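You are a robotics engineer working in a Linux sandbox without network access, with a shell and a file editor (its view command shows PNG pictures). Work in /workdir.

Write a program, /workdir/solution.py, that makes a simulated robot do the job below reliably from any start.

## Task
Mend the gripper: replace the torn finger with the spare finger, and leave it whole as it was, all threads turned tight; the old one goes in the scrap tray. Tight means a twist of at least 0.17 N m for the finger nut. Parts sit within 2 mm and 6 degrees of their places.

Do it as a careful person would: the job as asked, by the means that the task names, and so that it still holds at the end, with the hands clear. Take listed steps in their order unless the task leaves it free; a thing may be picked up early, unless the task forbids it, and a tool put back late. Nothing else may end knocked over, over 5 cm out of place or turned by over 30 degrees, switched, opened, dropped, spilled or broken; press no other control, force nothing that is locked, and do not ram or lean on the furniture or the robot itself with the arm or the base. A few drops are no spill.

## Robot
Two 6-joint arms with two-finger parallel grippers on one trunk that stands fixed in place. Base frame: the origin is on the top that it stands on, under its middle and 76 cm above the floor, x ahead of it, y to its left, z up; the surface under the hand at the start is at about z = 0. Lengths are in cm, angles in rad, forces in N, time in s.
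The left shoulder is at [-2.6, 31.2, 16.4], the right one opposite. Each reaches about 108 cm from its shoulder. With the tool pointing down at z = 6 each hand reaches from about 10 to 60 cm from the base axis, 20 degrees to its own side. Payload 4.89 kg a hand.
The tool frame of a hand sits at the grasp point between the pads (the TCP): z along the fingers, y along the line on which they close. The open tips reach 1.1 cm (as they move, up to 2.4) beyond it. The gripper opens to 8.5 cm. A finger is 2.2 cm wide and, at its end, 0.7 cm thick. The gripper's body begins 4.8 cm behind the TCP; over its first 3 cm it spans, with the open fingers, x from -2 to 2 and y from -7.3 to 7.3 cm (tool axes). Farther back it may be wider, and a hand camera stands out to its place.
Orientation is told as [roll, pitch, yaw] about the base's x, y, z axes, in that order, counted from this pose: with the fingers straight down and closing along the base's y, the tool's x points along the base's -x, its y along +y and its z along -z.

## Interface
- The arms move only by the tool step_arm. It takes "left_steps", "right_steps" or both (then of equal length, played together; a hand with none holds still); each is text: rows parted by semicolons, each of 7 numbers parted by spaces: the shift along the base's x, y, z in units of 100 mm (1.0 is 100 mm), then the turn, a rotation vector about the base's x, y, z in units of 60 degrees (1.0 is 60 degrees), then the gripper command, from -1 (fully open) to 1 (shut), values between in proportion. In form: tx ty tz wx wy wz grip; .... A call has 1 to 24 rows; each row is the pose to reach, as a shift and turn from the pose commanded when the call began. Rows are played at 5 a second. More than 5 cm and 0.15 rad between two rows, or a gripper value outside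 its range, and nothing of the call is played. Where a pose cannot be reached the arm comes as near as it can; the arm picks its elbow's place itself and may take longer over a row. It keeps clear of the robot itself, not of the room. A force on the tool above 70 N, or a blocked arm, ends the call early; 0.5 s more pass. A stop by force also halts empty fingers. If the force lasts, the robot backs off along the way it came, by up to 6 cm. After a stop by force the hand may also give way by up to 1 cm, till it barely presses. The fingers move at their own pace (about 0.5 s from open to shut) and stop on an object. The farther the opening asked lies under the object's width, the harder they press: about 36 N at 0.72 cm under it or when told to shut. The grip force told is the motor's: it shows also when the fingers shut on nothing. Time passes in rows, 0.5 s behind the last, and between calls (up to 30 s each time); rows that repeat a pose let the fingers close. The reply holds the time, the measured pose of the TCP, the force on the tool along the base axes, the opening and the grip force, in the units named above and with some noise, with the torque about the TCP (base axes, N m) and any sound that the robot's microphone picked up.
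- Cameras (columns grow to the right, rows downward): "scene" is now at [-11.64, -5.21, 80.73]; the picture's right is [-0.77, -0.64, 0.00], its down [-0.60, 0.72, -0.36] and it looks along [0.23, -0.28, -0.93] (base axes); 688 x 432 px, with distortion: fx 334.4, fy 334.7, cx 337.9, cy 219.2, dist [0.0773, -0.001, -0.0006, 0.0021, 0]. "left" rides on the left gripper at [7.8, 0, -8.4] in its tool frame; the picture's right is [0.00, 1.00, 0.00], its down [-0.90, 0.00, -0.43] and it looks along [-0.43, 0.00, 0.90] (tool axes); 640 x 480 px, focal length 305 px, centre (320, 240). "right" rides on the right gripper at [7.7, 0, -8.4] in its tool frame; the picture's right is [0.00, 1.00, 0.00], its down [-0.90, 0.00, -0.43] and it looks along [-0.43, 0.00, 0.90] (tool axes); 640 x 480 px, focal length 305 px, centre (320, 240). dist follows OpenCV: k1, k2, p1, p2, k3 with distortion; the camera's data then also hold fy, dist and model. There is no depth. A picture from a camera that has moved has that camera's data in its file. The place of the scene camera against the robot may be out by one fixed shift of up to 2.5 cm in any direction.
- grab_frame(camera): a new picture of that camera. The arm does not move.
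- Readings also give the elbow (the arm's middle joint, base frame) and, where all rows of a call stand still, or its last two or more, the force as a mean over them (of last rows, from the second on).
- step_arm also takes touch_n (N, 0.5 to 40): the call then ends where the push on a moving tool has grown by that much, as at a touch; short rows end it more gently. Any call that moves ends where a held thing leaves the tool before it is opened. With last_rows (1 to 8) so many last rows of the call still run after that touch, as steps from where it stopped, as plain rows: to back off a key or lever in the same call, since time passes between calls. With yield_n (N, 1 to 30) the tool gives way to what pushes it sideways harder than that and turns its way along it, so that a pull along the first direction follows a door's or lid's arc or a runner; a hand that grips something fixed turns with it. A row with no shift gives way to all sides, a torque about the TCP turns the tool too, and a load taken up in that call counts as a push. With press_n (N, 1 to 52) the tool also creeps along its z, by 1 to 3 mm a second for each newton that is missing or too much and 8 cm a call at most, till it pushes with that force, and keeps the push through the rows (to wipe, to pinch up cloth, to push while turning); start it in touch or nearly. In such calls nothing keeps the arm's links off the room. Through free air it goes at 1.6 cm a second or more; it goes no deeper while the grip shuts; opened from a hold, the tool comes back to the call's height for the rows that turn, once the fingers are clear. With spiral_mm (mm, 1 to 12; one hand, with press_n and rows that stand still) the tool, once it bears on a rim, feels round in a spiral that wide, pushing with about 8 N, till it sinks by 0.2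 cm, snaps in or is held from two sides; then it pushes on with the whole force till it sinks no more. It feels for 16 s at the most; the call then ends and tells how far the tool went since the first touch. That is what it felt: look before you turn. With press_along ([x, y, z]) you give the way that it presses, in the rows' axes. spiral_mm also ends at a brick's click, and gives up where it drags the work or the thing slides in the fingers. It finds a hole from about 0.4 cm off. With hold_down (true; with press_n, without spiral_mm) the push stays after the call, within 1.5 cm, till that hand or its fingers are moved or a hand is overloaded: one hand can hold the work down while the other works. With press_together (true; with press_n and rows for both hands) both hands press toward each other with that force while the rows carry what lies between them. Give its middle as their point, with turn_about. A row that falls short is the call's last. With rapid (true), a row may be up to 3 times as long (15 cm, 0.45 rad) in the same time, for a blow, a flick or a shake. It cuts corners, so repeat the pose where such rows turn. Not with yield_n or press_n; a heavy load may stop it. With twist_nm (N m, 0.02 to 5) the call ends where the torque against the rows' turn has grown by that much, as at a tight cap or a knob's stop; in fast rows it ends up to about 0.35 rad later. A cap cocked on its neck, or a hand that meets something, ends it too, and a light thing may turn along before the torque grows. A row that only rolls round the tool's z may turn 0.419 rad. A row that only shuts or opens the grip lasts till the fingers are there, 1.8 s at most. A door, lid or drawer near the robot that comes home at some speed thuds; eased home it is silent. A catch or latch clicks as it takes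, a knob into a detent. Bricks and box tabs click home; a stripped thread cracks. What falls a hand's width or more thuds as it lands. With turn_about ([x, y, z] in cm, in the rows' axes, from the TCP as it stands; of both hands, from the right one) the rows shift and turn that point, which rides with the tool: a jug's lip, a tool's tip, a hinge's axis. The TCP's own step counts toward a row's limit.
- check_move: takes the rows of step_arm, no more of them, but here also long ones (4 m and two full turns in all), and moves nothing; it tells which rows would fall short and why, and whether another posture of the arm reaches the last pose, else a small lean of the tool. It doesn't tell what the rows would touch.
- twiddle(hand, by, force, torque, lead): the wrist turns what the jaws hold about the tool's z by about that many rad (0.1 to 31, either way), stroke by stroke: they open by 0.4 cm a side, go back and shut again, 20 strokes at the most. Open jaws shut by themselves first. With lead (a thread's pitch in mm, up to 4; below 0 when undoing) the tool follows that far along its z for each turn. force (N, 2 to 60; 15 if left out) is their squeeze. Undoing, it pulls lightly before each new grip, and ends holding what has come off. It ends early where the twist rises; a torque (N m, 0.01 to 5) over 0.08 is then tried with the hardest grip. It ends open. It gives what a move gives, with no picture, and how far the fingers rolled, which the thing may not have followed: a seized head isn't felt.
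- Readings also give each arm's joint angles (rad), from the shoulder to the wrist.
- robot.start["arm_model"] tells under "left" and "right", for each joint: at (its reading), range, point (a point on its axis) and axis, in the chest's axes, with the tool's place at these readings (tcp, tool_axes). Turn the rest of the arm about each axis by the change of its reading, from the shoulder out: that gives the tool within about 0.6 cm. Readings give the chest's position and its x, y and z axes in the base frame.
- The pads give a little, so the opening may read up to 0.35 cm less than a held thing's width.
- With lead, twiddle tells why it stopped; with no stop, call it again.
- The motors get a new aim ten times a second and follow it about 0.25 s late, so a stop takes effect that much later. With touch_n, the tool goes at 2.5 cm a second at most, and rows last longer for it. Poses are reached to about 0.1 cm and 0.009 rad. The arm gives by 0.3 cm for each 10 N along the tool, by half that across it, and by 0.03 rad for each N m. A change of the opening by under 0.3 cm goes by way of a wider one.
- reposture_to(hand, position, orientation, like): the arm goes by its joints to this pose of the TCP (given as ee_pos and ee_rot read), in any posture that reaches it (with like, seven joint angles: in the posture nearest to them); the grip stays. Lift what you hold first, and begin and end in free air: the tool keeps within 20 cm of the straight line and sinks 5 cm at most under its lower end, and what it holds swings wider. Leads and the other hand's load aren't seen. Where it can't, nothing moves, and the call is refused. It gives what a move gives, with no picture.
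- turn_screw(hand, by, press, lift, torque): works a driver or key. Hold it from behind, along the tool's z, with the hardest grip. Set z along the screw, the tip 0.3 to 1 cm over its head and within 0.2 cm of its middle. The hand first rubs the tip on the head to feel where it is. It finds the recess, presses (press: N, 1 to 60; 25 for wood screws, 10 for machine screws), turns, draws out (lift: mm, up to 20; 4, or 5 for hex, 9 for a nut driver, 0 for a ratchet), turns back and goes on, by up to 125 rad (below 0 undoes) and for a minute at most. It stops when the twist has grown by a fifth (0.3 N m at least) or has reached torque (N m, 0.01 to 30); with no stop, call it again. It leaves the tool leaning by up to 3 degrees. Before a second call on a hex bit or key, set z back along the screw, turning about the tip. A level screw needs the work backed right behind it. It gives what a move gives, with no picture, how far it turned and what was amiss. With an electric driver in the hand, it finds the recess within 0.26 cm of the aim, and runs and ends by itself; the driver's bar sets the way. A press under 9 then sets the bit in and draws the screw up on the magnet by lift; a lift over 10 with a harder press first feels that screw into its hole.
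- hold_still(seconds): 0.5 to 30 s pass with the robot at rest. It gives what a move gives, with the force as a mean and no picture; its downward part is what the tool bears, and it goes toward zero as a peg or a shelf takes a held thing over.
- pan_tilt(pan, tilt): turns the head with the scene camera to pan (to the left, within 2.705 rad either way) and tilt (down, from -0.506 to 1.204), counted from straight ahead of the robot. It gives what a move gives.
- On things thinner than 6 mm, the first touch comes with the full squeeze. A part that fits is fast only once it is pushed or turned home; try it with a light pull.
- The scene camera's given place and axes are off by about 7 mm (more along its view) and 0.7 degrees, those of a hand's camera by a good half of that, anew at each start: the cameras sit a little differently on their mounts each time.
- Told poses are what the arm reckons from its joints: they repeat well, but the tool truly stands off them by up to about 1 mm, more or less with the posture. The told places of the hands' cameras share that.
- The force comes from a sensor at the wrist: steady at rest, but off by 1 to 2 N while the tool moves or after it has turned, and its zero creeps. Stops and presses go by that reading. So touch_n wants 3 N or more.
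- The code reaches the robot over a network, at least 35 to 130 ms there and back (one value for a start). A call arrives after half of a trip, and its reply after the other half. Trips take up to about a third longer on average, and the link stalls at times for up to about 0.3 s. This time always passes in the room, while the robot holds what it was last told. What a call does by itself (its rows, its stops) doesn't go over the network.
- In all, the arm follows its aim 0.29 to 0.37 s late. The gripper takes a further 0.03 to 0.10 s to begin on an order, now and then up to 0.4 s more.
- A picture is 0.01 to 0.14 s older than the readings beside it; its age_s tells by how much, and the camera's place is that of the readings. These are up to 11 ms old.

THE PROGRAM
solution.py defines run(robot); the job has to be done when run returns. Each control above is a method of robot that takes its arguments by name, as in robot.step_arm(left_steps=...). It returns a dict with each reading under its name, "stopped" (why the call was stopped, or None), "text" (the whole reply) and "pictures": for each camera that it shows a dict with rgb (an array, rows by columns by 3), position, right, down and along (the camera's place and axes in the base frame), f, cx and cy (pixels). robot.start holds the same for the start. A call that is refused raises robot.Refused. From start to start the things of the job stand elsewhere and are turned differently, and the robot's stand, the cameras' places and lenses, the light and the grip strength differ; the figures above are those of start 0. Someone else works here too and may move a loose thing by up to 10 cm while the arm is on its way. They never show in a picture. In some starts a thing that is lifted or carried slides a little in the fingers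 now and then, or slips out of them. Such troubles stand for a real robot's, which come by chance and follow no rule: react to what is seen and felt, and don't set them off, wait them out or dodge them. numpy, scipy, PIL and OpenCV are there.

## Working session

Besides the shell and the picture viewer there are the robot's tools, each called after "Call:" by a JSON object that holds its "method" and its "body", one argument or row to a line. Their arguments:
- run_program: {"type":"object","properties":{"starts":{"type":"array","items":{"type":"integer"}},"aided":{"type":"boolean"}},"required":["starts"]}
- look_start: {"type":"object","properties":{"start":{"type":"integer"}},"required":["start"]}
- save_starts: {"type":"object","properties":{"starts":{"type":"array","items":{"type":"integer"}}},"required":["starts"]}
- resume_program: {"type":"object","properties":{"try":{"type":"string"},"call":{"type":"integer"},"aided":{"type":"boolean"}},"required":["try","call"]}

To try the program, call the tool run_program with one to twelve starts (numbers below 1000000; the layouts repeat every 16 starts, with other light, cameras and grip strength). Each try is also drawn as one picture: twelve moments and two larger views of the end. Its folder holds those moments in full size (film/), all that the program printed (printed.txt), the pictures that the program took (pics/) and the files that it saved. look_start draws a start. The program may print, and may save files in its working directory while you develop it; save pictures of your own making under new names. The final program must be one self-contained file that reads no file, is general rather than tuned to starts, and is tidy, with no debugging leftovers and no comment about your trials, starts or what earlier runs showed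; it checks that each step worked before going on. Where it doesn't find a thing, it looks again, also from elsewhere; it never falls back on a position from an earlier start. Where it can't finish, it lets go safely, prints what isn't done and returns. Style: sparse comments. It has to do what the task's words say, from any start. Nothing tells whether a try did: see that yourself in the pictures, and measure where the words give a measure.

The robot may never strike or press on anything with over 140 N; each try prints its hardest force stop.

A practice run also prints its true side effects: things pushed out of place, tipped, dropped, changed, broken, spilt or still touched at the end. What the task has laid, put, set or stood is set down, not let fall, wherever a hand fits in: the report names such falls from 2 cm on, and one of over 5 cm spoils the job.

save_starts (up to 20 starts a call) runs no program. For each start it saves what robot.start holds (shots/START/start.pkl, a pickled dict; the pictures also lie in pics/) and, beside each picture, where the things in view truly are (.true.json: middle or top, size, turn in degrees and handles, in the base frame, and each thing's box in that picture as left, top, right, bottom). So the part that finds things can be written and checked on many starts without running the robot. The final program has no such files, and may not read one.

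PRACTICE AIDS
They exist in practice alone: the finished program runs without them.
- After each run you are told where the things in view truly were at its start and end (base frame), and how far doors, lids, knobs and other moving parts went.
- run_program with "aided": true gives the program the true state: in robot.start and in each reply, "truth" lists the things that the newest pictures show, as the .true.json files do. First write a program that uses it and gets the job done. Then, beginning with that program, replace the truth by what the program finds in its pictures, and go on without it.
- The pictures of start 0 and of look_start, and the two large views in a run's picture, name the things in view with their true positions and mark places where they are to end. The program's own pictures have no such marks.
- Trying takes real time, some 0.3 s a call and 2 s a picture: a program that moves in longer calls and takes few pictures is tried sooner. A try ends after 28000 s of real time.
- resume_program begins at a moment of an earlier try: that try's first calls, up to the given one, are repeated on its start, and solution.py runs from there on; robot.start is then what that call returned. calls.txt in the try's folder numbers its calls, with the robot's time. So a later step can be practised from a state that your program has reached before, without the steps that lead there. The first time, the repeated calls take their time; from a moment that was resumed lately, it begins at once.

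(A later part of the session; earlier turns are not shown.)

Call:
{"method": "resume_program", "body": {
  "try": "016_start3",
  "call": 22,
  "aided": true
}}

```text
start 3: the program ran to its end; ended at 177 s after 122 calls; force stops 0; side effects: none; picture: runs/019_start3/film.png
truly, at the start (base frame, cm): gripper finger middle [14.0, -7.0, 9.0], turned 90.0 degrees; spare finger middle [12.2, -25.5, 2.4], turned 82.0 degrees; finger nut middle [14.0, -4.9, 9.0], turned -90.0 degrees; finger nut middle [14.0, -17.1, 9.0], turned -90.0 degrees; torn finger middle [14.0, -15.1, 9.0], turned -90.0 degrees; scrap top [12.8, 7.5, 0.4], turned -90.0 degrees; flux remover bottle middle [28.0, -48.0, 11.2], turned 110.0 degrees; yellow jar lid middle [51.2, 0.6, 8.5], turned -90.0 degrees; preheater dial middle [47.3, -45.5, 2.7], turned to 0.0 degrees (shut 0.0, open 180.0); circuit board middle [39.0, -40.0, 0.7], turned -94.0 degrees; washer jar middle [51.2, 0.6, 4.8], turned -90.0 degrees; aa battery middle [45.0, -14.8, 0.7], turned 0.0 degrees; sponge middle [27.0, -32.0, 1.6]; aa battery middle [44.6, -18.2, 0.7], turned 5.0 degrees; pen pot middle [55.0, -17.0, 4.9], turned -90.0 degrees; circuit board middle [39.0, -29.0, 0.7], turned -84.0 degrees
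truly, at the end (base frame, cm): gripper finger middle [14.0, -7.0, 9.0], turned 90.0 degrees; spare finger middle [12.2, -25.5, 2.4], turned 82.0 degrees; finger nut middle [14.0, -4.9, 9.0], turned -92.0 degrees; finger nut middle [14.0, -17.1, 9.0], turned -90.0 degrees; torn finger middle [14.0, -15.1, 9.0], turned -90.0 degrees; scrap top [12.8, 7.5, 0.4], turned -90.0 degrees; eraser middle [25.0, -2.0, 0.6], turned -110.0 degrees; scrap tray middle [12.8, 7.5, 1.4], turned -90.0 degrees; marker pen middle [26.0, -15.0, 0.9], turned -78.0 degrees; sticky note pad middle [41.0, 6.1, 0.9], turned -70.0 degrees; sponge middle [27.0, -32.0, 1.6]; aa battery middle [44.6, -18.2, 0.7], turned 5.0 degrees; yellow pencil middle [46.4, 7.4, 0.4], turned -92.0 degrees; aa battery middle [44.2, -21.2, 0.7], turned 10.0 degrees; yellow jar lid middle [51.2, 0.6, 8.5], turned -90.0 degrees; circuit board middle [39.0, -29.0, 0.7], turned -84.0 degrees
truly, parts that move: preheater dial turns from 0 (shut) to 180 (open) degrees: 0 at the start, 0 to 0 on the way, 0 at the end
## 1 0.12 0.10 0.12 0.13 0.15 0.18 zero 0.02 2.28 37.5 [-100.0]
## 1 0.19 0.19 0.21 0.22 0.24 0.24 zero 0.02 2.28 38.2 [-110.0]
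## 1 0.26 0.27 0.19 0.28 0.34 0.23 zero 0.01 2.28 38.0 [-117.0]
## 1 0.32 0.25 0.22 0.27 0.32 0.38 zero 0.01 2.24 37.5 [-119.0]
## 1 0.34 0.41 0.40 0.45 0.45 0.46 zero 0.0 2.24 37.4 [-126.0]
## 1 0.49 0.45 0.41 0.41 0.39 0.33 zero 0.01 2.28 37.6 [-130.0]
## 1 0.39 0.34 0.34 0.24 0.22 0.29 zero 0.02 2.24 37.9 [-131.0]
## 1 0.35 0.36 0.44 0.43 0.45 0.43 zero 0.03 2.24 37.9 [-133.0]
## -1 -0.24 -0.20 -0.28 -0.30 -0.30 -0.38 zero 0.01 2.24 38.0 [-131.0]
## -1 -0.43 -0.36 -0.38 -0.30 -0.36 -0.29 zero 0.01 2.24 37.9 [-122.0]
## -1 -0.31 -0.17 -0.25 -0.13 -0.20 -0.09 zero 0.02 2.24 37.9 [-113.0]
## -1 -0.16 -0.19 -0.16 -0.18 -0.12 -0.11 zero 0.03 2.24 38.6 [-103.0]
## -1 -0.09 -0.10 -0.06 -0.11 -0.08 -0.08 zero 0.01 2.24 37.8 [-92.0]
```

```bash
cd /workdir; ls; ls dev; wc -l dev/p*.py dev/tail.py
```

```text
dev
pics
runs
shots
solution.py
start0
base.py
build.sh
extra_curve.py
extra_other.py
geo0.py
geo1.py
lib.py
logs.py
mont.py
off.py
p1_vision.bak15
p1_vision.py
p2_arm.bak15
p2_arm.py
p3_job.bak15
p3_job.py
st.pkl
t1.py
t2.py
t3.py
t_cover.py
t_hand.py
t_hand2.py
t_torn.py
t_torn2.py
tail.py
vis.py
  645 dev/p1_vision.py
  151 dev/p2_arm.py
  629 dev/p3_job.py
   96 dev/tail.py
 1521 total
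```

```bash
cd /workdir; cat dev/p2_arm.py
```

```text
# ---------------------------------------------------------------- arm

OPEN = 8.5


def wrap(angle):
    return (angle + np.pi) % (2 * np.pi) - np.pi


def heading(v):
    return np.arctan2(v[1], v[0])


def downward(yaw):
    return turn(yaw * EZ) @ TOOL_DOWN


def raised(T, z):
    return shifted(T, max(z - T[2, 3], 0) * EZ)


def apart(A, B):
    """Distance and angle between two poses."""
    return np.linalg.norm((A - B)[:3, 3]), np.linalg.norm(rotvec(A[:3, :3].T @ B[:3, :3]))


class Hand:
    """One arm. Rows count from the commanded pose, `aim`, which is tracked as a running mean of the readings."""

    def __init__(self, robot, side):
        self.robot, self.side = robot, side
        model = robot.start["arm_model"][side]
        self.base = np.array(model["point"][0]) * (1, 1, 0)
        self.sense = np.sign(model["axis"][0][2])
        self.opening, self.holding = OPEN, False
        self.note(robot.start)

    def note(self, reply, aim=None):
        side = self.side
        R = Rotation.from_euler("xyz", reply[f"{side}_ee_rot"]).as_matrix() @ TOOL_DOWN
        self.tool = pose(reply[f"{side}_ee_pos"], R)
        self.gap, self.joints = reply[f"{side}_finger_gap"], reply[f"{side}_joint angles"]
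        self.force = np.array(reply.get(f"{side}_mean force", reply[f"{side}_wrist_force"]))
        if aim is None or reply["stopped"] or apart(aim, self.tool)[0] > 0.5:
            self.aim, self.samples = self.tool, 1
        elif apart(aim, self.aim)[0] > 1.5:
            self.samples = min(self.samples + 1, 8)
            self.aim = pose(aim[:3, 3] + (self.tool - aim)[:3, 3] / self.samples,
                            turn(rotvec(R @ aim[:3, :3].T) / self.samples) @ aim[:3, :3])
        else:
            self.aim = aim
        if self.holding and self.gap < 0.5:
            self.holding = False
            raise Slipped("the part slipped out of the fingers")
        return reply["stopped"] or ""

    def easy_yaw(self, point):
        """The yaw at which the wrist is in the middle of its range with the tool at a point."""
        return self.sense * self.joints[0] + wrap(heading(point - self.base) - heading(self.tool[:3, 3] - self.base))

    def angles(self, T):
        """Tilt of the tool from straight down, and its yaw as the wrist has to wind to reach it."""
        tilt, easy = swing(-EZ, T[:3, 2]), self.easy_yaw(T[:3, 3])
        return np.r_[rotvec(tilt)[:2], easy + wrap(heading(tilt.T @ -T[:3, 0]) - easy)]

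    def winding(self, T):
        return abs(self.angles(T)[2] - self.easy_yaw(T[:3, 3]))

    def path(self, waypoints, step=3.0, start=None):
        poses, a = [], self.aim if start is None else start
        for b in waypoints:
            u, v, d = self.angles(a), self.angles(b), b[:3, 3] - a[:3, 3]
            count = int(max(np.linalg.norm(d) / step, np.linalg.norm(v - u) / 0.13)) + 1
            for s in np.arange(1, count + 1) / count:
                w = u + s * (v - u)
                poses.append(pose(a[:3, 3] + s * d, turn(w * (1, 1, 0)) @ downward(w[2])))
            a = b
        return poses

    def rows(self, poses, unwrap=False):
        grip, rows, last = np.clip(1 - 2 * self.opening / OPEN, -1, 1), [], np.zeros(3)
        for T in poses:
            w = rotvec(T[:3, :3] @ self.aim[:3, :3].T)
            last = min(w, w - 2 * np.pi * unwrap * unit(w), key=lambda v: np.linalg.norm(v - last))
            rows.append(np.r_[(T - self.aim)[:3, 3] / 10, last / (np.pi / 3), grip])
        return {f"{self.side}_steps": "; ".join(" ".join(f"{x:.5f}" for x in row) for row in rows)}

    def check(self, waypoints):
        poses = self.path(waypoints)
        try:
            return self.robot.check_move(**self.rows(poses[::-max(3, len(poses) // 22 + 1)][::-1], True))["text"]
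        except self.robot.Refused:
            return ""

    def can_follow(self, waypoints):
        return "every row is in reach" in self.check(waypoints)

    def can_be_at(self, T):
        return self.winding(T) < 3.1 and "no clear posture" not in self.check([T])

    def play(self, poses, **options):
        """Follow the poses. Returns whether a stop asked for in the options ended the move."""
        for i in range(0, len(poses), 22):
            part = poses[i:i + 22]
            stopped = self.note(self.robot.step_arm(**self.rows(part + part[-1:]), **options), part[-1])
            if stopped and options:
                return True
            distance, angle = apart(part[-1], self.tool)
            if stopped or distance > 1 or angle > 0.06:
                self.aim = self.tool
                raise Blocked(f"the {self.side} arm stopped short ({stopped or 'out of reach'})")
        return False

    def go(self, *waypoints, step=3.0, **options):
        return self.play(self.path(waypoints, step), **options)

    def lift(self, height, step=1.5):
        self.go(shifted(self.aim, height * EZ), step=step)

    def roll(self, angle, step, **options):
        angles = np.linspace(0, angle, int(abs(angle) / step) + 2)[1:]
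        return self.play([self.aim @ pose(R=turn(a * EZ)) for a in angles], **options)

    def rest(self):
        self.play([self.aim] * 4)

    def set_opening(self, opening):
        self.opening, self.holding = opening, False
        self.rest()

    def twiddle(self, **how):
        self.holding = False
        stopped = self.note(self.robot.twiddle(hand=self.side, **how))
        self.opening = self.gap
        return stopped

    def picture(self):
        return self.robot.grab_frame(camera=self.side)["pictures"][self.side]

    def park(self):
        """Fold the arm and swing it round to the back."""
        height, radius, wrist_offset, back = 50, 24, 13.3, 2.4
        self.go(raised(self.aim, height))
        out = (self.aim[:3, 3] - self.base) * (1, 1, 0)
        plane = heading(out) - np.arcsin(wrist_offset / np.linalg.norm(out))
        inward = turn(plane * EZ) @ (np.sqrt(radius ** 2 - wrist_offset ** 2), wrist_offset, self.aim[2, 3])
        folded = pose(self.base + inward, self.aim[:3, :3])
        self.go(folded, step=4.0)
        self.play([turned(folded, turn(a * EZ), self.base) for a in np.arange(0.13, back - self.joints[0], 0.13)])
```

```bash
cd /workdir; cat dev/p3_job.py
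```

```text
# ---------------------------------------------------------------- job

GRIP_DEPTH = 0.7    # how far beyond the TCP a part is best held
PLAY = 0.8          # room left on each side of a part when the jaws open
TIGHT = 0.26        # N m to which the nut is turned
PROOF = 0.22        # N m that it then has to bear without turning
HEAD_WIDTH, FINGER_WIDTH = 2 * Nut.HEAD, 2 * Finger.HALF


def square_grip(shape, T):
    """Tool pose for the grip in which an upright part is fitted: from above, the camera over the part's +x."""
    return T @ pose(np.array(shape.grips[0][0]) + GRIP_DEPTH * EZ, np.diag([1.0, -1.0, -1.0]))


@lru_cache(None)
def regrasps(shape, way, next_way):
    """Grips, best first, in which a part lying one way up can be taken and left another way up.

    Each is the tool's pose in the part's frame, with the width held.
    """
    T, goal = (shape.resting(k, 0, np.zeros(2)) for k in (way, next_way))
    options = []
    for (point, axis, width), side in product(shape.grips, (1, -1)):
        y = side * T[:3, :3] @ axis
        if max(abs(y[2]), abs(goal[2, :3] @ axis)) > 0.25:
            continue
        shut = jaws(round(width, 1))
        for tilt, depth, aside in product(np.arange(-6, 7) * 0.16, (GRIP_DEPTH, 1.4, 2.0), (0, 0.6)):
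            z = turn(tilt * y) @ unit(y * y[2] - EZ)
            x = np.cross(y, z)
            grip = inv(T) @ pose(apply(T, point) - depth * z + aside * np.sign(x[2]) * x, np.c_[x, y, z])
            next_tilt = np.pi - lean(goal @ grip)
            if (next_tilt < 1.0 and shut.distance(apply(inv(grip), shape.solid.skin)).min() > -0.1
                    and min(apply(P @ grip, solid.skin)[:, 2].min() for P in (T, goal) for solid in (shut, WRIST)) > 0.2):
                cost = tilt ** 2 + next_tilt ** 2 + 0.2 * (depth + aside) + 0.3 * (point != shape.grips[0][0])
                options.append((cost, grip, width))
    return [option[1:] for option in sorted(options, key=first_item)]


def better_way(shape, way):
    """The way up in which to leave a part next in order to get it upright."""
    return UPRIGHT if regrasps(shape, way, UPRIGHT) else BRINK


def way_up(shape, T):
    return int(np.argmax(np.array(shape.up_ways) @ T[2, :3]))


def viewpoint(point, yaw, height):
    """Tool pose at a height above a point from which the camera sees it in front of the jaws."""
    R = downward(yaw)
    return pose(point + height * EZ - (5.0 - 0.3 * max(height - 10, 0)) * R[:, 0], R)


def gap_between(a, A, b, B):
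    if np.linalg.norm((A - B)[:2, 3]) > 35:
        return np.inf
    return min(b.distance(apply(inv(B) @ A, a.skin)).min(), a.distance(apply(inv(A) @ B, b.skin)).min())


class Job:
    def __init__(self, robot):
        self.hand, self.other = Hand(robot, "left"), Hand(robot, "right")
        self.mounts, self.offset = [], np.eye(4)
        self.bench, self.body, self.centre, self.seat, self.sound = None, [], None, None, None
        self.places = {}
        self.load, self.in_hand, self.bias, self.merit, self.slid = None, None, None, 0.0, False
        self.failed_grips, self.todo = [], []

    # ------------------------------------------------------------ seeing

    def things(self, but=None):
        return self.body + [(shape.solid, T) for shape, T in self.places.items() if shape is not but]

    def look(self, at=None):
        """A picture, with the jaws, the load and all that is on the gripper except `at` known to stand in the way."""
        view = View(self.hand.picture())
        if self.bench is None:
            self.mounts.append(inv(self.hand.tool) @ view.told)
        mounts = np.array(self.mounts)
        mount = pose(mounts[:, :3, 3].mean(0), Rotation.from_matrix(mounts[:, :3, :3]).mean().as_matrix())
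        view.tool, view.offset = view.told @ inv(mount), self.offset
        screens = [(jaws(round(self.hand.gap, 1)), view.tool)] + self.body
        in_way = [(shape, T) for shape, T in self.places.items() if T[2, 3] > SEAT - 1]
        in_way += [(self.load, view.tool @ self.in_hand)] if self.load else []
        if self.bench:
            view.screens = screens + [(shape.solid, T) for shape, T in in_way]
            self.bench.note(view)
        view.screens = screens + [(shape.solid, T) for shape, T in in_way if shape is not at]
        return view

    def views_from(self, poses, at=None):
        for T in poses:
            try:
                self.travel(T)
            except Blocked:
                continue
            yield self.look(at)

    def views_of(self, point, height, at=None, count=4):
        now = self.hand.angles(self.hand.aim)[2]
        yaws = sorted(self.hand.easy_yaw(point) + np.array([-2.3, -0.8, 0.8, 2.3]), key=lambda yaw: abs(yaw - now))
        return islice(self.views_from([viewpoint(point, yaw, height) for yaw in yaws], at), count)

    def spot(self, view, shape):
        """The best likeness of a loose thing in a view, and its pose."""
        for score, T in spot_tray(view) if shape is TRAY else spot_part(view, shape):
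            rubber = rubber_left(view, T) if shape in (SPARE, TORN) else None
            if rubber is None or (rubber < 0.8) == shape.worn:
                return score, T
        return 0.0, None

    def spot_on_stud(self, shape):
        """Pose of a part that sits on the stud or is caught on it; else None."""
        self.places.pop(shape, None)
        view = self.look_at_stud(shape)
        if shape is NUT:
            score, T = refit(view, NUT, shifted(self.seat, (Finger.FOOT + ENGAGE / 2) * EZ), (0.05, 0.05, 0.5, *LEVEL))
            T = shifted(self.seat, np.clip(T[2, 3] - SEAT, Finger.FOOT, Finger.FOOT + 2 * ENGAGE) * EZ)
        else:
            score, T = refit(view, shape, self.seat, FREE)
            distance, angle = apart(T, self.seat)
            if score > SURE and distance < 0.45 and angle < 0.07:
                T = self.seat
            else:
                caught = [self.seat @ turned(pose(z * EZ, turn(yaw * EZ)), turn(-pitch * EY), Finger.HEEL * EX)
                          for z, yaw, pitch in product((0, 0.4, 0.8), np.arange(-3, 4) * 0.15, (0, 0.11, 0.22, 0.33))]
                score, T = max((refit(view, shape, T, FREE) for T in caught), key=first_item)
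        if score < SURE:
            return None
        self.places[shape] = T
        return T

    def on_stud(self, T):
        return T[2, 3] > SEAT - 1 and np.linalg.norm((T - self.seat)[:2, 3]) < 4

    def find(self, shape):
        """Look for a loose thing where it last was, then all round, and confirm it from near."""
        last = self.places.pop(shape, None)
        if last is not None and self.on_stud(last) and (T := self.spot_on_stud(shape)) is not None:
            return T
        spots = [(self.centre, 27, 4)] + [(self.centre + d, 22, 2) for d in (-13 * EY, 10 * EX, -8 * EX, 18 * EY)]
        if last is not None:
            point = apply(last, shape.middle) * (1, 1, 0)
            spots = [(point, 15, 1), (point, 24, 3)] + spots
        tried = []
        for view in chain.from_iterable(self.views_of(point, height, shape, count) for point, height, count in spots):
            score, T = self.spot(view, shape)
            if score < HINT:
                continue
            point = apply(T, shape.middle) * (1, 1, 0)
            if score < SURE or np.linalg.norm(point - view.camera[:3, 3]) > 28:
                if any(np.linalg.norm(point - p) < 3 for p in tried):
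                    continue
                tried.append(point)
                closer = (self.spot(v, shape) for v in self.views_of(point, 15, shape, 3 if score > SURE else 2))
                T = next((T for score, T in closer if score >= SURE), None)
            if T is not None:
                self.places[shape] = T
                return T
        raise Failure(f"the {shape.name} was not found")

    # ------------------------------------------------------------ moving

    def clearance(self, tool, gap, but=None):
        """Least distance from the hand to the known things, with a little credit at the bench."""
        parts = (jaws(round(gap, 1)), WRIST)
        least = min(apply(tool, solid.skin)[:, 2].min() for solid in parts) + 0.3
        return min([least] + [gap_between(a, tool, b, B) for a in parts for b, B in self.things(but)])

    def clear(self, tool, margin):
        if self.load:
            T = tool @ self.in_hand
            if any(gap_between(self.load.solid, T, b, B) < 1.8 * margin for b, B in self.things() + [MAST]):
                return False
        return all(self.clearance(tool, gap) > margin for gap in {round(self.hand.gap), round(max(self.hand.opening, self.hand.gap))})

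    def route(self, target):
        """Waypoints to a pose: up, across at the lowest height that is clear, and down."""
        hand = self.hand
        hang = 2.5
        if self.load:
            hang = max(hang, *(-(apply(self.in_hand, self.load.solid.skin) @ T[2, :3]).min() for T in (hand.aim, target)))
        low = [0.5] if apart(target, hand.aim)[0] < 3 else []
        heights = sorted({max(hang + h, min(hand.aim[2, 3], target[2, 3])) for h in low + [4.5, 8.5, 14, 20]})
        for detour, height in product((0, 14), heights):
            a, b = raised(hand.aim, height), raised(target, height)
            poses = hand.path([b], start=a)
            middle = poses[len(poses) // 2]
            across = [shifted(middle, detour * unit(middle[:3, 3] * (1, 1, 0) + 8 * EX)), b] if detour else [b]
            down = [target] if b[2, 3] > target[2, 3] else []
            if all(self.clear(T, 1.0) for T in hand.path(across, 2.0, a)[::-2]):
                if not all(self.clear(T, 0.25) for T in hand.path(down, 2.0, b)):
                    break
                waypoints = ([a] if a[2, 3] > hand.aim[2, 3] else []) + across + down
                if hand.can_follow(waypoints):
                    return waypoints
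                if not hand.can_be_at(target):
                    break
        raise Blocked("there is no clear way for the arm")

    def travel(self, target):
        self.hand.go(*self.route(target))

    # ------------------------------------------------------------ survey

    def survey(self):
        """Find the gripper, calibrate the hand's camera on its two nuts, and find the tray and the spare."""
        hand = self.hand
        self.other.park()
        stands = [pose((x, y, 30), downward(0)) for x, y in ((22, -12), (22, 10), (34, -12), (34, 10), (16, -22))]
        first, nuts = next(((v, nuts) for v in self.views_from(stands) if (nuts := spot_nut_pair(v))), (None, None))
        if not nuts:
            raise Failure("the gripper to be mended was not found")
        top = SEAT + Finger.FOOT + NUT.TOP
        nuts = [pose(first.on_plane(first.project(apply(T, NUT.TOP * EZ)), top) - NUT.TOP * EZ) for T in nuts]
        middle = (nuts[0][:3, 3] + nuts[1][:3, 3]) / 2 + NUT.TOP * EZ
        easy, views, share = hand.easy_yaw(middle), [first], 0.0
        for view in self.views_from([viewpoint(middle, easy + yaw, height)
                                     for yaw, height in ((-0.6, 8), (-2.2, 14), (-1.0, 18), (1.4, 8))]):
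            view.offset = first.offset
            views.append(view)
            nuts, share = fit(views, [(NUT, T, (1, 1, 0.01, *LEVEL)) for T in nuts], (14, 8, 4, 2, 1.5), True)
        if len(views) < 3 or share < 0.6:
            raise Failure("the gripper could not be measured")
        self.offset = first.offset
        a, b = (T[:3, 3] - Finger.FOOT * EZ for T in nuts)
        seats = [pose(p, turn(heading(p - q) * EZ)) for p, q in ((a, b), (b, a))]
        rubber = [np.median([r for v in views if (r := rubber_left(v, T)) is not None] or [1]) for T in seats]
        if abs(rubber[0] - rubber[1]) < 0.15:
            raise Failure("neither finger looks torn")
        self.seat, self.sound = seats if rubber[0] < rubber[1] else seats[::-1]
        self.centre = (a + b) / 2 * (1, 1, 0)
        self.body = [(gripper_body(np.linalg.norm(a - b) / 2), pose(self.centre, self.sound[:3, :3])),
                     (SPARE.solid, self.sound), (NUT.solid, shifted(self.sound, Finger.FOOT * EZ))]
        self.places = {TORN: self.seat, NUT: shifted(self.seat, Finger.FOOT * EZ)}
        self.bench = Bench(self.centre)
        for view in views:
            view.screens += self.things()
            self.bench.note(view)
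        for shape in (TRAY, SPARE):
            T = next((T for score, T in (self.spot(v, shape) for v in views) if score > SURE), None)
            self.places[shape] = self.find(shape) if T is None else T
        # The stud is measured by its nut from the very posture in which parts will be set on it.
        score, T = refit(self.look_at_stud(NUT), NUT, self.places[NUT], (0.3, 0.3, 0.001, *LEVEL))
        if score < SURE:
            raise Failure("the nut could not be measured")
        self.seat = shifted(self.seat, (T - self.places[NUT])[:3, 3])
        self.places.update({TORN: self.seat, NUT: shifted(self.seat, Finger.FOOT * EZ)})

    def look_at_stud(self, at):
        self.travel(shifted(square_grip(SPARE, self.seat), 4.2 * EZ))
        return self.look(at)

    # ------------------------------------------------------------ picking

    def grip(self, shape, tool, width):
        """Lower the open jaws round a part and shut them; the part is then the load."""
        hand, on_bench = self.hand, not self.on_stud(self.places[shape])
        hand.opening = width + 2 * PLAY
        self.failed_grips += [tool] * on_bench
        self.travel(shifted(tool, 4.2 * EZ))
        if on_bench:
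            score, T = refit(self.look(shape), shape, self.places[shape])
            if score < HINT:
                raise Blocked(f"the {shape.name} is no longer in its place")
            tool, self.places[shape] = T @ inv(self.places[shape]) @ tool, T
        if hand.go(shifted(tool, 3.5 * EZ), tool, step=0.5, touch_n=5):
            raise Blocked(f"the jaws met something at the {shape.name}")
        hand.set_opening(0)
        if abs(hand.gap - width) > 0.25:
            hand.set_opening(max(hand.gap, width) + 2 * PLAY)
            raise Missed(f"the jaws missed the {shape.name}")
        view = self.look(shape)
        self.load, self.in_hand, hand.holding = shape, inv(view.tool) @ self.places.pop(shape), True
        self.failed_grips, self.slid = [], False
        if shape is not NUT:
            R = self.in_hand[:3, :3]
            axis = R[:, np.abs(R[1]).argmax()]
            self.in_hand = turned(self.in_hand, swing(axis, np.sign(axis[1]) * EY), np.zeros(3))
        point = min((apply(self.in_hand, p) for p, _, w in shape.grips if w == width), key=np.linalg.norm)
        self.in_hand = shifted(self.in_hand, -point[1] * EY)
        # The part has not left its known place yet, which tells how far this kind of fit is off.
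        self.merit, seen = spot_in_hand(view, shape, self.in_hand, False)
        self.bias = inv(seen) @ self.in_hand

    def check_load(self):
        """See where the load is in the jaws. Returns whether it has moved since it was last seen."""
< truncated lines 291-305 >
...nd self.hand.can_be_at(tool))

    def over_bare_bench(self, tool):
        X = apply(tool, WRIST.skin)
        return self.bench.bare_under(X[X[:, 2] < 4]).all()

    def square_way(self, shape, T):
        """The pose of an upright part, a nut's turned as needed, at which the square grip is possible; else None."""
        turns = [pose(T[:3, 3], self.seat[:3, :3] @ turn(-a * EZ)) for a in np.arange(8) * np.pi / 4] if shape is NUT else [T]
        return next((T for T in turns if self.has_room(shape, square_grip(shape, T), shape.grips[0][2])), None)

    def some_grip(self, shape, T, next_way):
        """A possible grip (tool pose, width) on a part at T from which it can be left a given way up; else None."""
        refused = []
        for grip, width in regrasps(shape, way_up(shape, T), next_way):
            if all(apart(grip, other)[1] > 0.1 for other in refused):
                if self.has_room(shape, T @ grip, width):
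                    return T @ grip, width
                refused.append(grip)
        return None

    def pick_up(self, shape, next_ways):
        """Grip a part so that it can be left one of some ways up; returns that way."""
        for way in next_ways:
            if found := self.some_grip(shape, self.places[shape], way):
                self.grip(shape, *found)
                return way
        self.nudge(shape)
        raise Blocked(f"the {shape.name} lies where it cannot be gripped")

    def nudge(self, shape):
        """Push a part a little way along the bench, toward more room, with the shut jaws."""
        hand, T, options = self.hand, self.places[shape], []
        middle, skin = apply(T, shape.middle) * (1, 1, 0), apply(T, shape.solid.skin)
        for d in (turn(a * EZ) @ EX for a in np.arange(16) * np.pi / 8):
            room = min(gap_between(shape.solid, shifted(T, 2.5 * d), b, B) for b, B in self.things(shape) + [MAST])
            room *= 0.2 + self.bench.bare_under(middle + np.outer((3, 4, 5, 6), d)).mean()
            back = ((middle - skin) @ d).max() + 2.0
            options += [(room, pose(middle - back * d + (tool_tip(0) + 0.4) * EZ, downward(yaw)), d)
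                        for yaw in np.arange(12) * np.pi / 6]
        hand.opening = 0
        for room, start, d in sorted(options, key=first_item, reverse=True):
            way = [shifted(start, s) for s in (4.2 * EZ, 0 * d, 2 * d, 4 * d, 4 * d + 4.2 * EZ)]
            if (room > 0.3 and self.clearance(start, 0) > 0.2 and all(self.clearance(tool, 0, shape) > 0.4 for tool in way)
                    and hand.can_be_at(start) and hand.can_be_at(way[3])):
                self.travel(way[0])
                hand.go(*way[1:4], step=0.5, touch_n=5)
                return
        raise Failure(f"the {shape.name} lies out of reach")

    def fetch(self, shape, T):
        """Take a part found at T in the square grip, first moving it clear or standing it up where that is needed."""
        for _ in range(5):
            way = way_up(shape, T)
            if way == UPRIGHT and (T := self.square_way(shape, T)) is not None:
                self.places[shape] = T
                return self.grip(shape, square_grip(shape, T), shape.grips[0][2])
            way = self.pick_up(shape, dict.fromkeys([better_way(shape, way), way]))
            self.leave_at(self.free_spots(shape), way)
            T = self.find(shape)
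        raise Blocked(f"the {shape.name} does not stay upright")

    # ------------------------------------------------------------ placing

    def let_go(self):
        hand = self.hand
        self.places[self.load], self.load = hand.tool @ self.in_hand, None
        hand.set_opening(hand.gap + 2 * PLAY)

    def set_down(self, T):
        """Lower the load to the pose T until it touches, and leave it there."""
        hand = self.hand
        self.travel(shifted(T, 3.5 * EZ) @ inv(self.in_hand))
        if self.load is TORN:
            if refit(self.look(), TRAY, self.places[TRAY], (0.3, 0.3, 0.1, 0.005, 0.005, 0.05))[0] < HINT:
                raise Blocked("the scrap tray is no longer in its place")
        elif self.check_load():
            self.travel(shifted(T, 2.5 * EZ) @ inv(self.in_hand))
        tool = T @ inv(self.in_hand)
        if not (hand.go(shifted(tool, 1.2 * EZ), step=0.4, touch_n=3)
                or hand.go(shifted(tool, -0.9 * EZ), step=0.14, touch_n=3)):
            raise Blocked(f"the {self.load.name} found no footing")
        self.let_go()
        hand.lift(4)

    def free_spots(self, shape, count=6):
        """Roomy spots on the bench, best first."""
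        room, cells = self.bench.room(), self.bench.cells
        for solid, T in self.things() + [MAST]:
            room = np.minimum(room, solid.distance(apply(inv(T), cells + 0.3 * EZ)))
        worth = np.minimum(room, 5.5) - 0.05 * np.linalg.norm(cells - self.seat[:3, 3] * (1, 1, 0), axis=1)
        worth[room < (2.5 if shape is NUT else 3.5)] = -np.inf
        for _ in range(count):
            if worth.max() == -np.inf:
                return
            best = cells[worth.argmax()]
            worth[np.linalg.norm(cells - best, axis=1) < 4] = -np.inf
            yield best[:2]

    def can_take_again(self, shape, T, way):
        if way == UPRIGHT:
            return self.square_way(shape, T) is not None
        return way == BRINK or self.some_grip(shape, T, better_way(shape, way)) is not None

    def leave_at(self, spots, way=UPRIGHT, floor=0.0):
        """Set the load down at the first of some spots that works, turned so that it can be taken again."""
        hand, shape = self.hand, self.load
        for xy in spots:
            options = []
            for yaw in np.arange(16) * np.pi / 8:
                T = shifted(shape.resting(way, yaw, xy), floor * EZ)
                tool = T @ inv(self.in_hand)
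                under_arm = self.bench.bare_under(apply(tool, np.outer(np.arange(6, 36, 2), -EZ)))
                options.append((0.3 * abs(hand.angles(tool) - hand.angles(hand.aim))[2] - 2 * under_arm.mean(), T, tool))
            for _, T, tool in sorted(options, key=first_item):
                if (hand.winding(tool) < 2.85 and self.has_room(shape, shifted(tool, 0.6 * EZ), hand.gap)
                        and (shape is TORN or self.can_take_again(shape, T, way))):
                    try:
                        return self.set_down(T)
                    except Blocked:
                        self.failed_grips.append(tool)
                        hand.lift(3)
                        break
        raise Blocked(f"there is no place to leave the {shape.name}")

    def line_up(self, T):
        """Hold the load at T. The joints move in small steps, so try slight leans until one lands it well."""
        hand = self.hand
        across = np.cross(unit((T[:3, 3] - hand.base) * (1, 1, 0)), EZ)
        for tilt in (0, 0.002, -0.002, 0.001, -0.001, 0.003, -0.003, 0):
            tool = turned(T, turn(tilt * np.cross(across, EZ)), T[:3, 3]) @ inv(self.in_hand)
            hand.go(shifted(tool, 0.6 * EZ), tool)
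            if abs((hand.tool @ self.in_hand - T)[:3, 3] @ across) < 0.025:
                break

    def hover(self, T):
        """Bring the load in the square grip over T and see that it still sits well in the jaws."""
        shape = self.load
        self.travel(shifted(T, 1.2 * EZ) @ inv(self.in_hand))
        self.check_load()
        distance, angle = apart(inv(self.in_hand), square_grip(shape, np.eye(4)))
        # A nut has to be on the axis of the wrist to be turned.
        if distance > 1.2 or angle > 0.2 or (self.slid and shape is NUT):
            self.leave_at(self.free_spots(shape))
            raise Blocked(f"the {shape.name} keeps sliding in the jaws")
        self.line_up(T)

    # ------------------------------------------------------------ steps

    def unscrew(self):
        """Undo the nut on the stud and lift it off."""
        hand = self.hand
        self.grip(NUT, square_grip(NUT, self.places[NUT]), HEAD_WIDTH)
        self.places[NUT], self.load = hand.tool @ self.in_hand, None
        if not any("come off" in hand.twiddle(by=-31, force=20, torque=0.5, lead=-1.0) for _ in range(5)):
            raise Blocked("the nut does not come off")
        del self.places[NUT]
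        self.load, hand.opening, hand.holding = NUT, 0, True
        hand.lift(3, step=0.7)
        self.check_load()

    def remove_nut(self, again):
        if not self.load:
            if again and not self.on_stud(self.find(NUT)):
                return
            self.unscrew()
        self.leave_at(self.free_spots(NUT))

    def scrapped(self):
        """Whether the torn finger is seen to lie in the tray."""
        tray = self.find(TRAY)
        for view in self.views_of(tray[:3, 3], 15, count=3):
            for score, T in spot_part(view, TORN, TRAY.FLOOR):
                if score > HINT and (np.abs(apply(inv(tray) @ T, TORN.middle)[:2]) < (5, 4)).all():
                    self.places[TORN] = T
                    return True
        return False

    def scrap_torn_finger(self, again):
        hand, way = self.hand, UPRIGHT
        if self.load:
            self.find(TRAY)
            way = way_up(TORN, hand.tool @ self.in_hand)
        elif TORN in self.places and self.on_stud(self.places[TORN]):
            self.places[TORN] = self.seat
            try:
                self.grip(TORN, square_grip(TORN, self.seat), FINGER_WIDTH)
            except Missed:
                del self.places[TORN]
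                raise
            hand.lift(3, step=0.5)
        elif self.scrapped():
            return
        else:
            way = self.pick_up(TORN, [way_up(TORN, self.find(TORN))])
        self.leave_at([self.places[TRAY][:2, 3]], way, TRAY.FLOOR)
        if not self.scrapped():
            raise Blocked("the torn finger is not in the scrap tray")

    def push_onto_stud(self, offset):
        """Lower the held spare over stud and pin. Returns whether it went down to the seat."""
        hand = self.hand

        def height():
            return (hand.tool @ self.in_hand - self.seat)[2, 3]

        self.hover(self.seat @ pose((*offset, Finger.FOOT + STUD + 0.4)))
        touched = hand.go(shifted(hand.aim, -0.9 * EZ), step=0.11, touch_n=3)
        if self.check_load() or touched:
            return False
        for _ in range(4):
            if not hand.go(shifted(hand.aim, -(height() + 0.15) * EZ), step=0.11, touch_n=3) or height() < 0.1:
                break
            hand.rest()
            hand.go(shifted(hand.aim, np.clip(0.02 * hand.force * (1, 1, 0), -0.08, 0.08) + 0.15 * EZ))
        self.check_load()
        return height() < 0.4

    def fit_spare(self, again):
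        if not self.load:
            T = self.find(SPARE)
            if T is self.seat:
                return
            self.fetch(SPARE, T)
        if not self.push_onto_stud(((-0.02, 0), (-0.08, 0), (0.04, 0), (-0.03, 0.06), (-0.03, -0.06))[again % 5]):
            if self.slid and again % 2:
                self.hand.lift(2.5)
                self.leave_at(self.free_spots(SPARE))
            raise Blocked("the spare finger does not go onto the stud")
        self.let_go()
        T = self.spot_on_stud(SPARE)
        if T is not self.seat:
            self.places.setdefault(SPARE, shifted(self.seat, STUD * EZ))
            raise Blocked("the spare finger is not on its seat")

    def thread_holds(self):
        return self.hand.go(shifted(self.hand.aim, 0.6 * EZ), step=0.11, touch_n=5)

    def start_thread(self, again):
        """Get the nut a turn onto the stud, with the jaws shut on it."""
        hand = self.hand
        if not self.load:
            T = self.find(NUT)
            self.fetch(NUT, T)
            if self.on_stud(T) and self.thread_holds():
                return
        offset = turn(2.4 * again * EZ) @ EX * (0.06 if again > 2 else 0)
        self.hover(shifted(self.seat, offset + (Finger.FOOT + ENGAGE + 0.6) * EZ))
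        hand.go(shifted(hand.aim, -1.1 * EZ), step=0.11, touch_n=3)
        hand.roll(5.0, 0.28, press_n=3)
        if not self.thread_holds():
            raise Blocked("the nut does not take the thread")

    def screw_nut_on(self, again):
        hand = self.hand
        self.start_thread(again)
        self.places[NUT], self.load = shifted(self.seat, Finger.FOOT * EZ), None
        for _ in range(5):
            if "rose" in hand.twiddle(by=31, force=15, torque=TIGHT, lead=1.0):
                break
        hand.set_opening(0)
        tight = abs(hand.gap - HEAD_WIDTH) < 0.25 and hand.roll(0.3, 0.013, twist_nm=PROOF)
        hand.set_opening(HEAD_WIDTH + 2 * PLAY)
        hand.lift(4)
        T = self.find(NUT)
        if not (tight and self.on_stud(T)):
            raise Blocked("the nut does not get tight")
        if T[2, 3] > SEAT + Finger.FOOT + 0.6 * ENGAGE:
            self.unscrew()
            raise Blocked("the nut jams before it is home")

    def recover(self):
        """After a mishap, note what was lost and lift the hand clear."""
        hand = self.hand
        if self.load and not hand.holding:
            T = hand.tool @ self.in_hand
            self.places[self.load] = self.seat if self.on_stud(T) else self.load.resting(UPRIGHT, 0, T[:2, 3])
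            hand.opening, self.load = 3.5, None
        if not self.load:
            hand.lift(4.2)
        elif hand.go(shifted(hand.aim, 2.5 * EZ), step=0.5, touch_n=12):
            self.let_go()
            hand.lift(4.2)

    def work(self):
        steps = {"take the nut off": self.remove_nut, "put the torn finger in the scrap tray": self.scrap_torn_finger,
                 "fit the spare finger": self.fit_spare, "screw the nut on tight": self.screw_nut_on}
        self.todo = list(steps)
        self.survey()
        for step in steps.values():
            for again in range(12):
                try:
                    if again:
                        self.recover()
                    step(again)
                    break
                except (Blocked, Slipped) as error:
                    trouble = error
            else:
                raise trouble
            self.todo.pop(0)
        self.hand.lift(8)

    def give_up(self):
        """Set down whatever is held and lift the hand clear."""
        hand = self.hand
        with suppress(Failure):
            self.recover()
            if self.load:
                self.leave_at(self.free_spots(self.load), way_up(self.load, hand.tool @ self.in_hand))
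        with suppress(Failure):
            if self.load and hand.holding:
                hand.go(shifted(hand.aim, -hand.aim[2, 3] * EZ), step=0.4, touch_n=4)
                self.let_go()
        with suppress(Failure):
            hand.go(raised(hand.aim, 20))


def run(robot):
    job = Job(robot)
    try:
        job.work()
    except Failure as failure:
        job.give_up()
        print(f"Stopped: {failure}. Not done: {', '.join(job.todo)}.")
```

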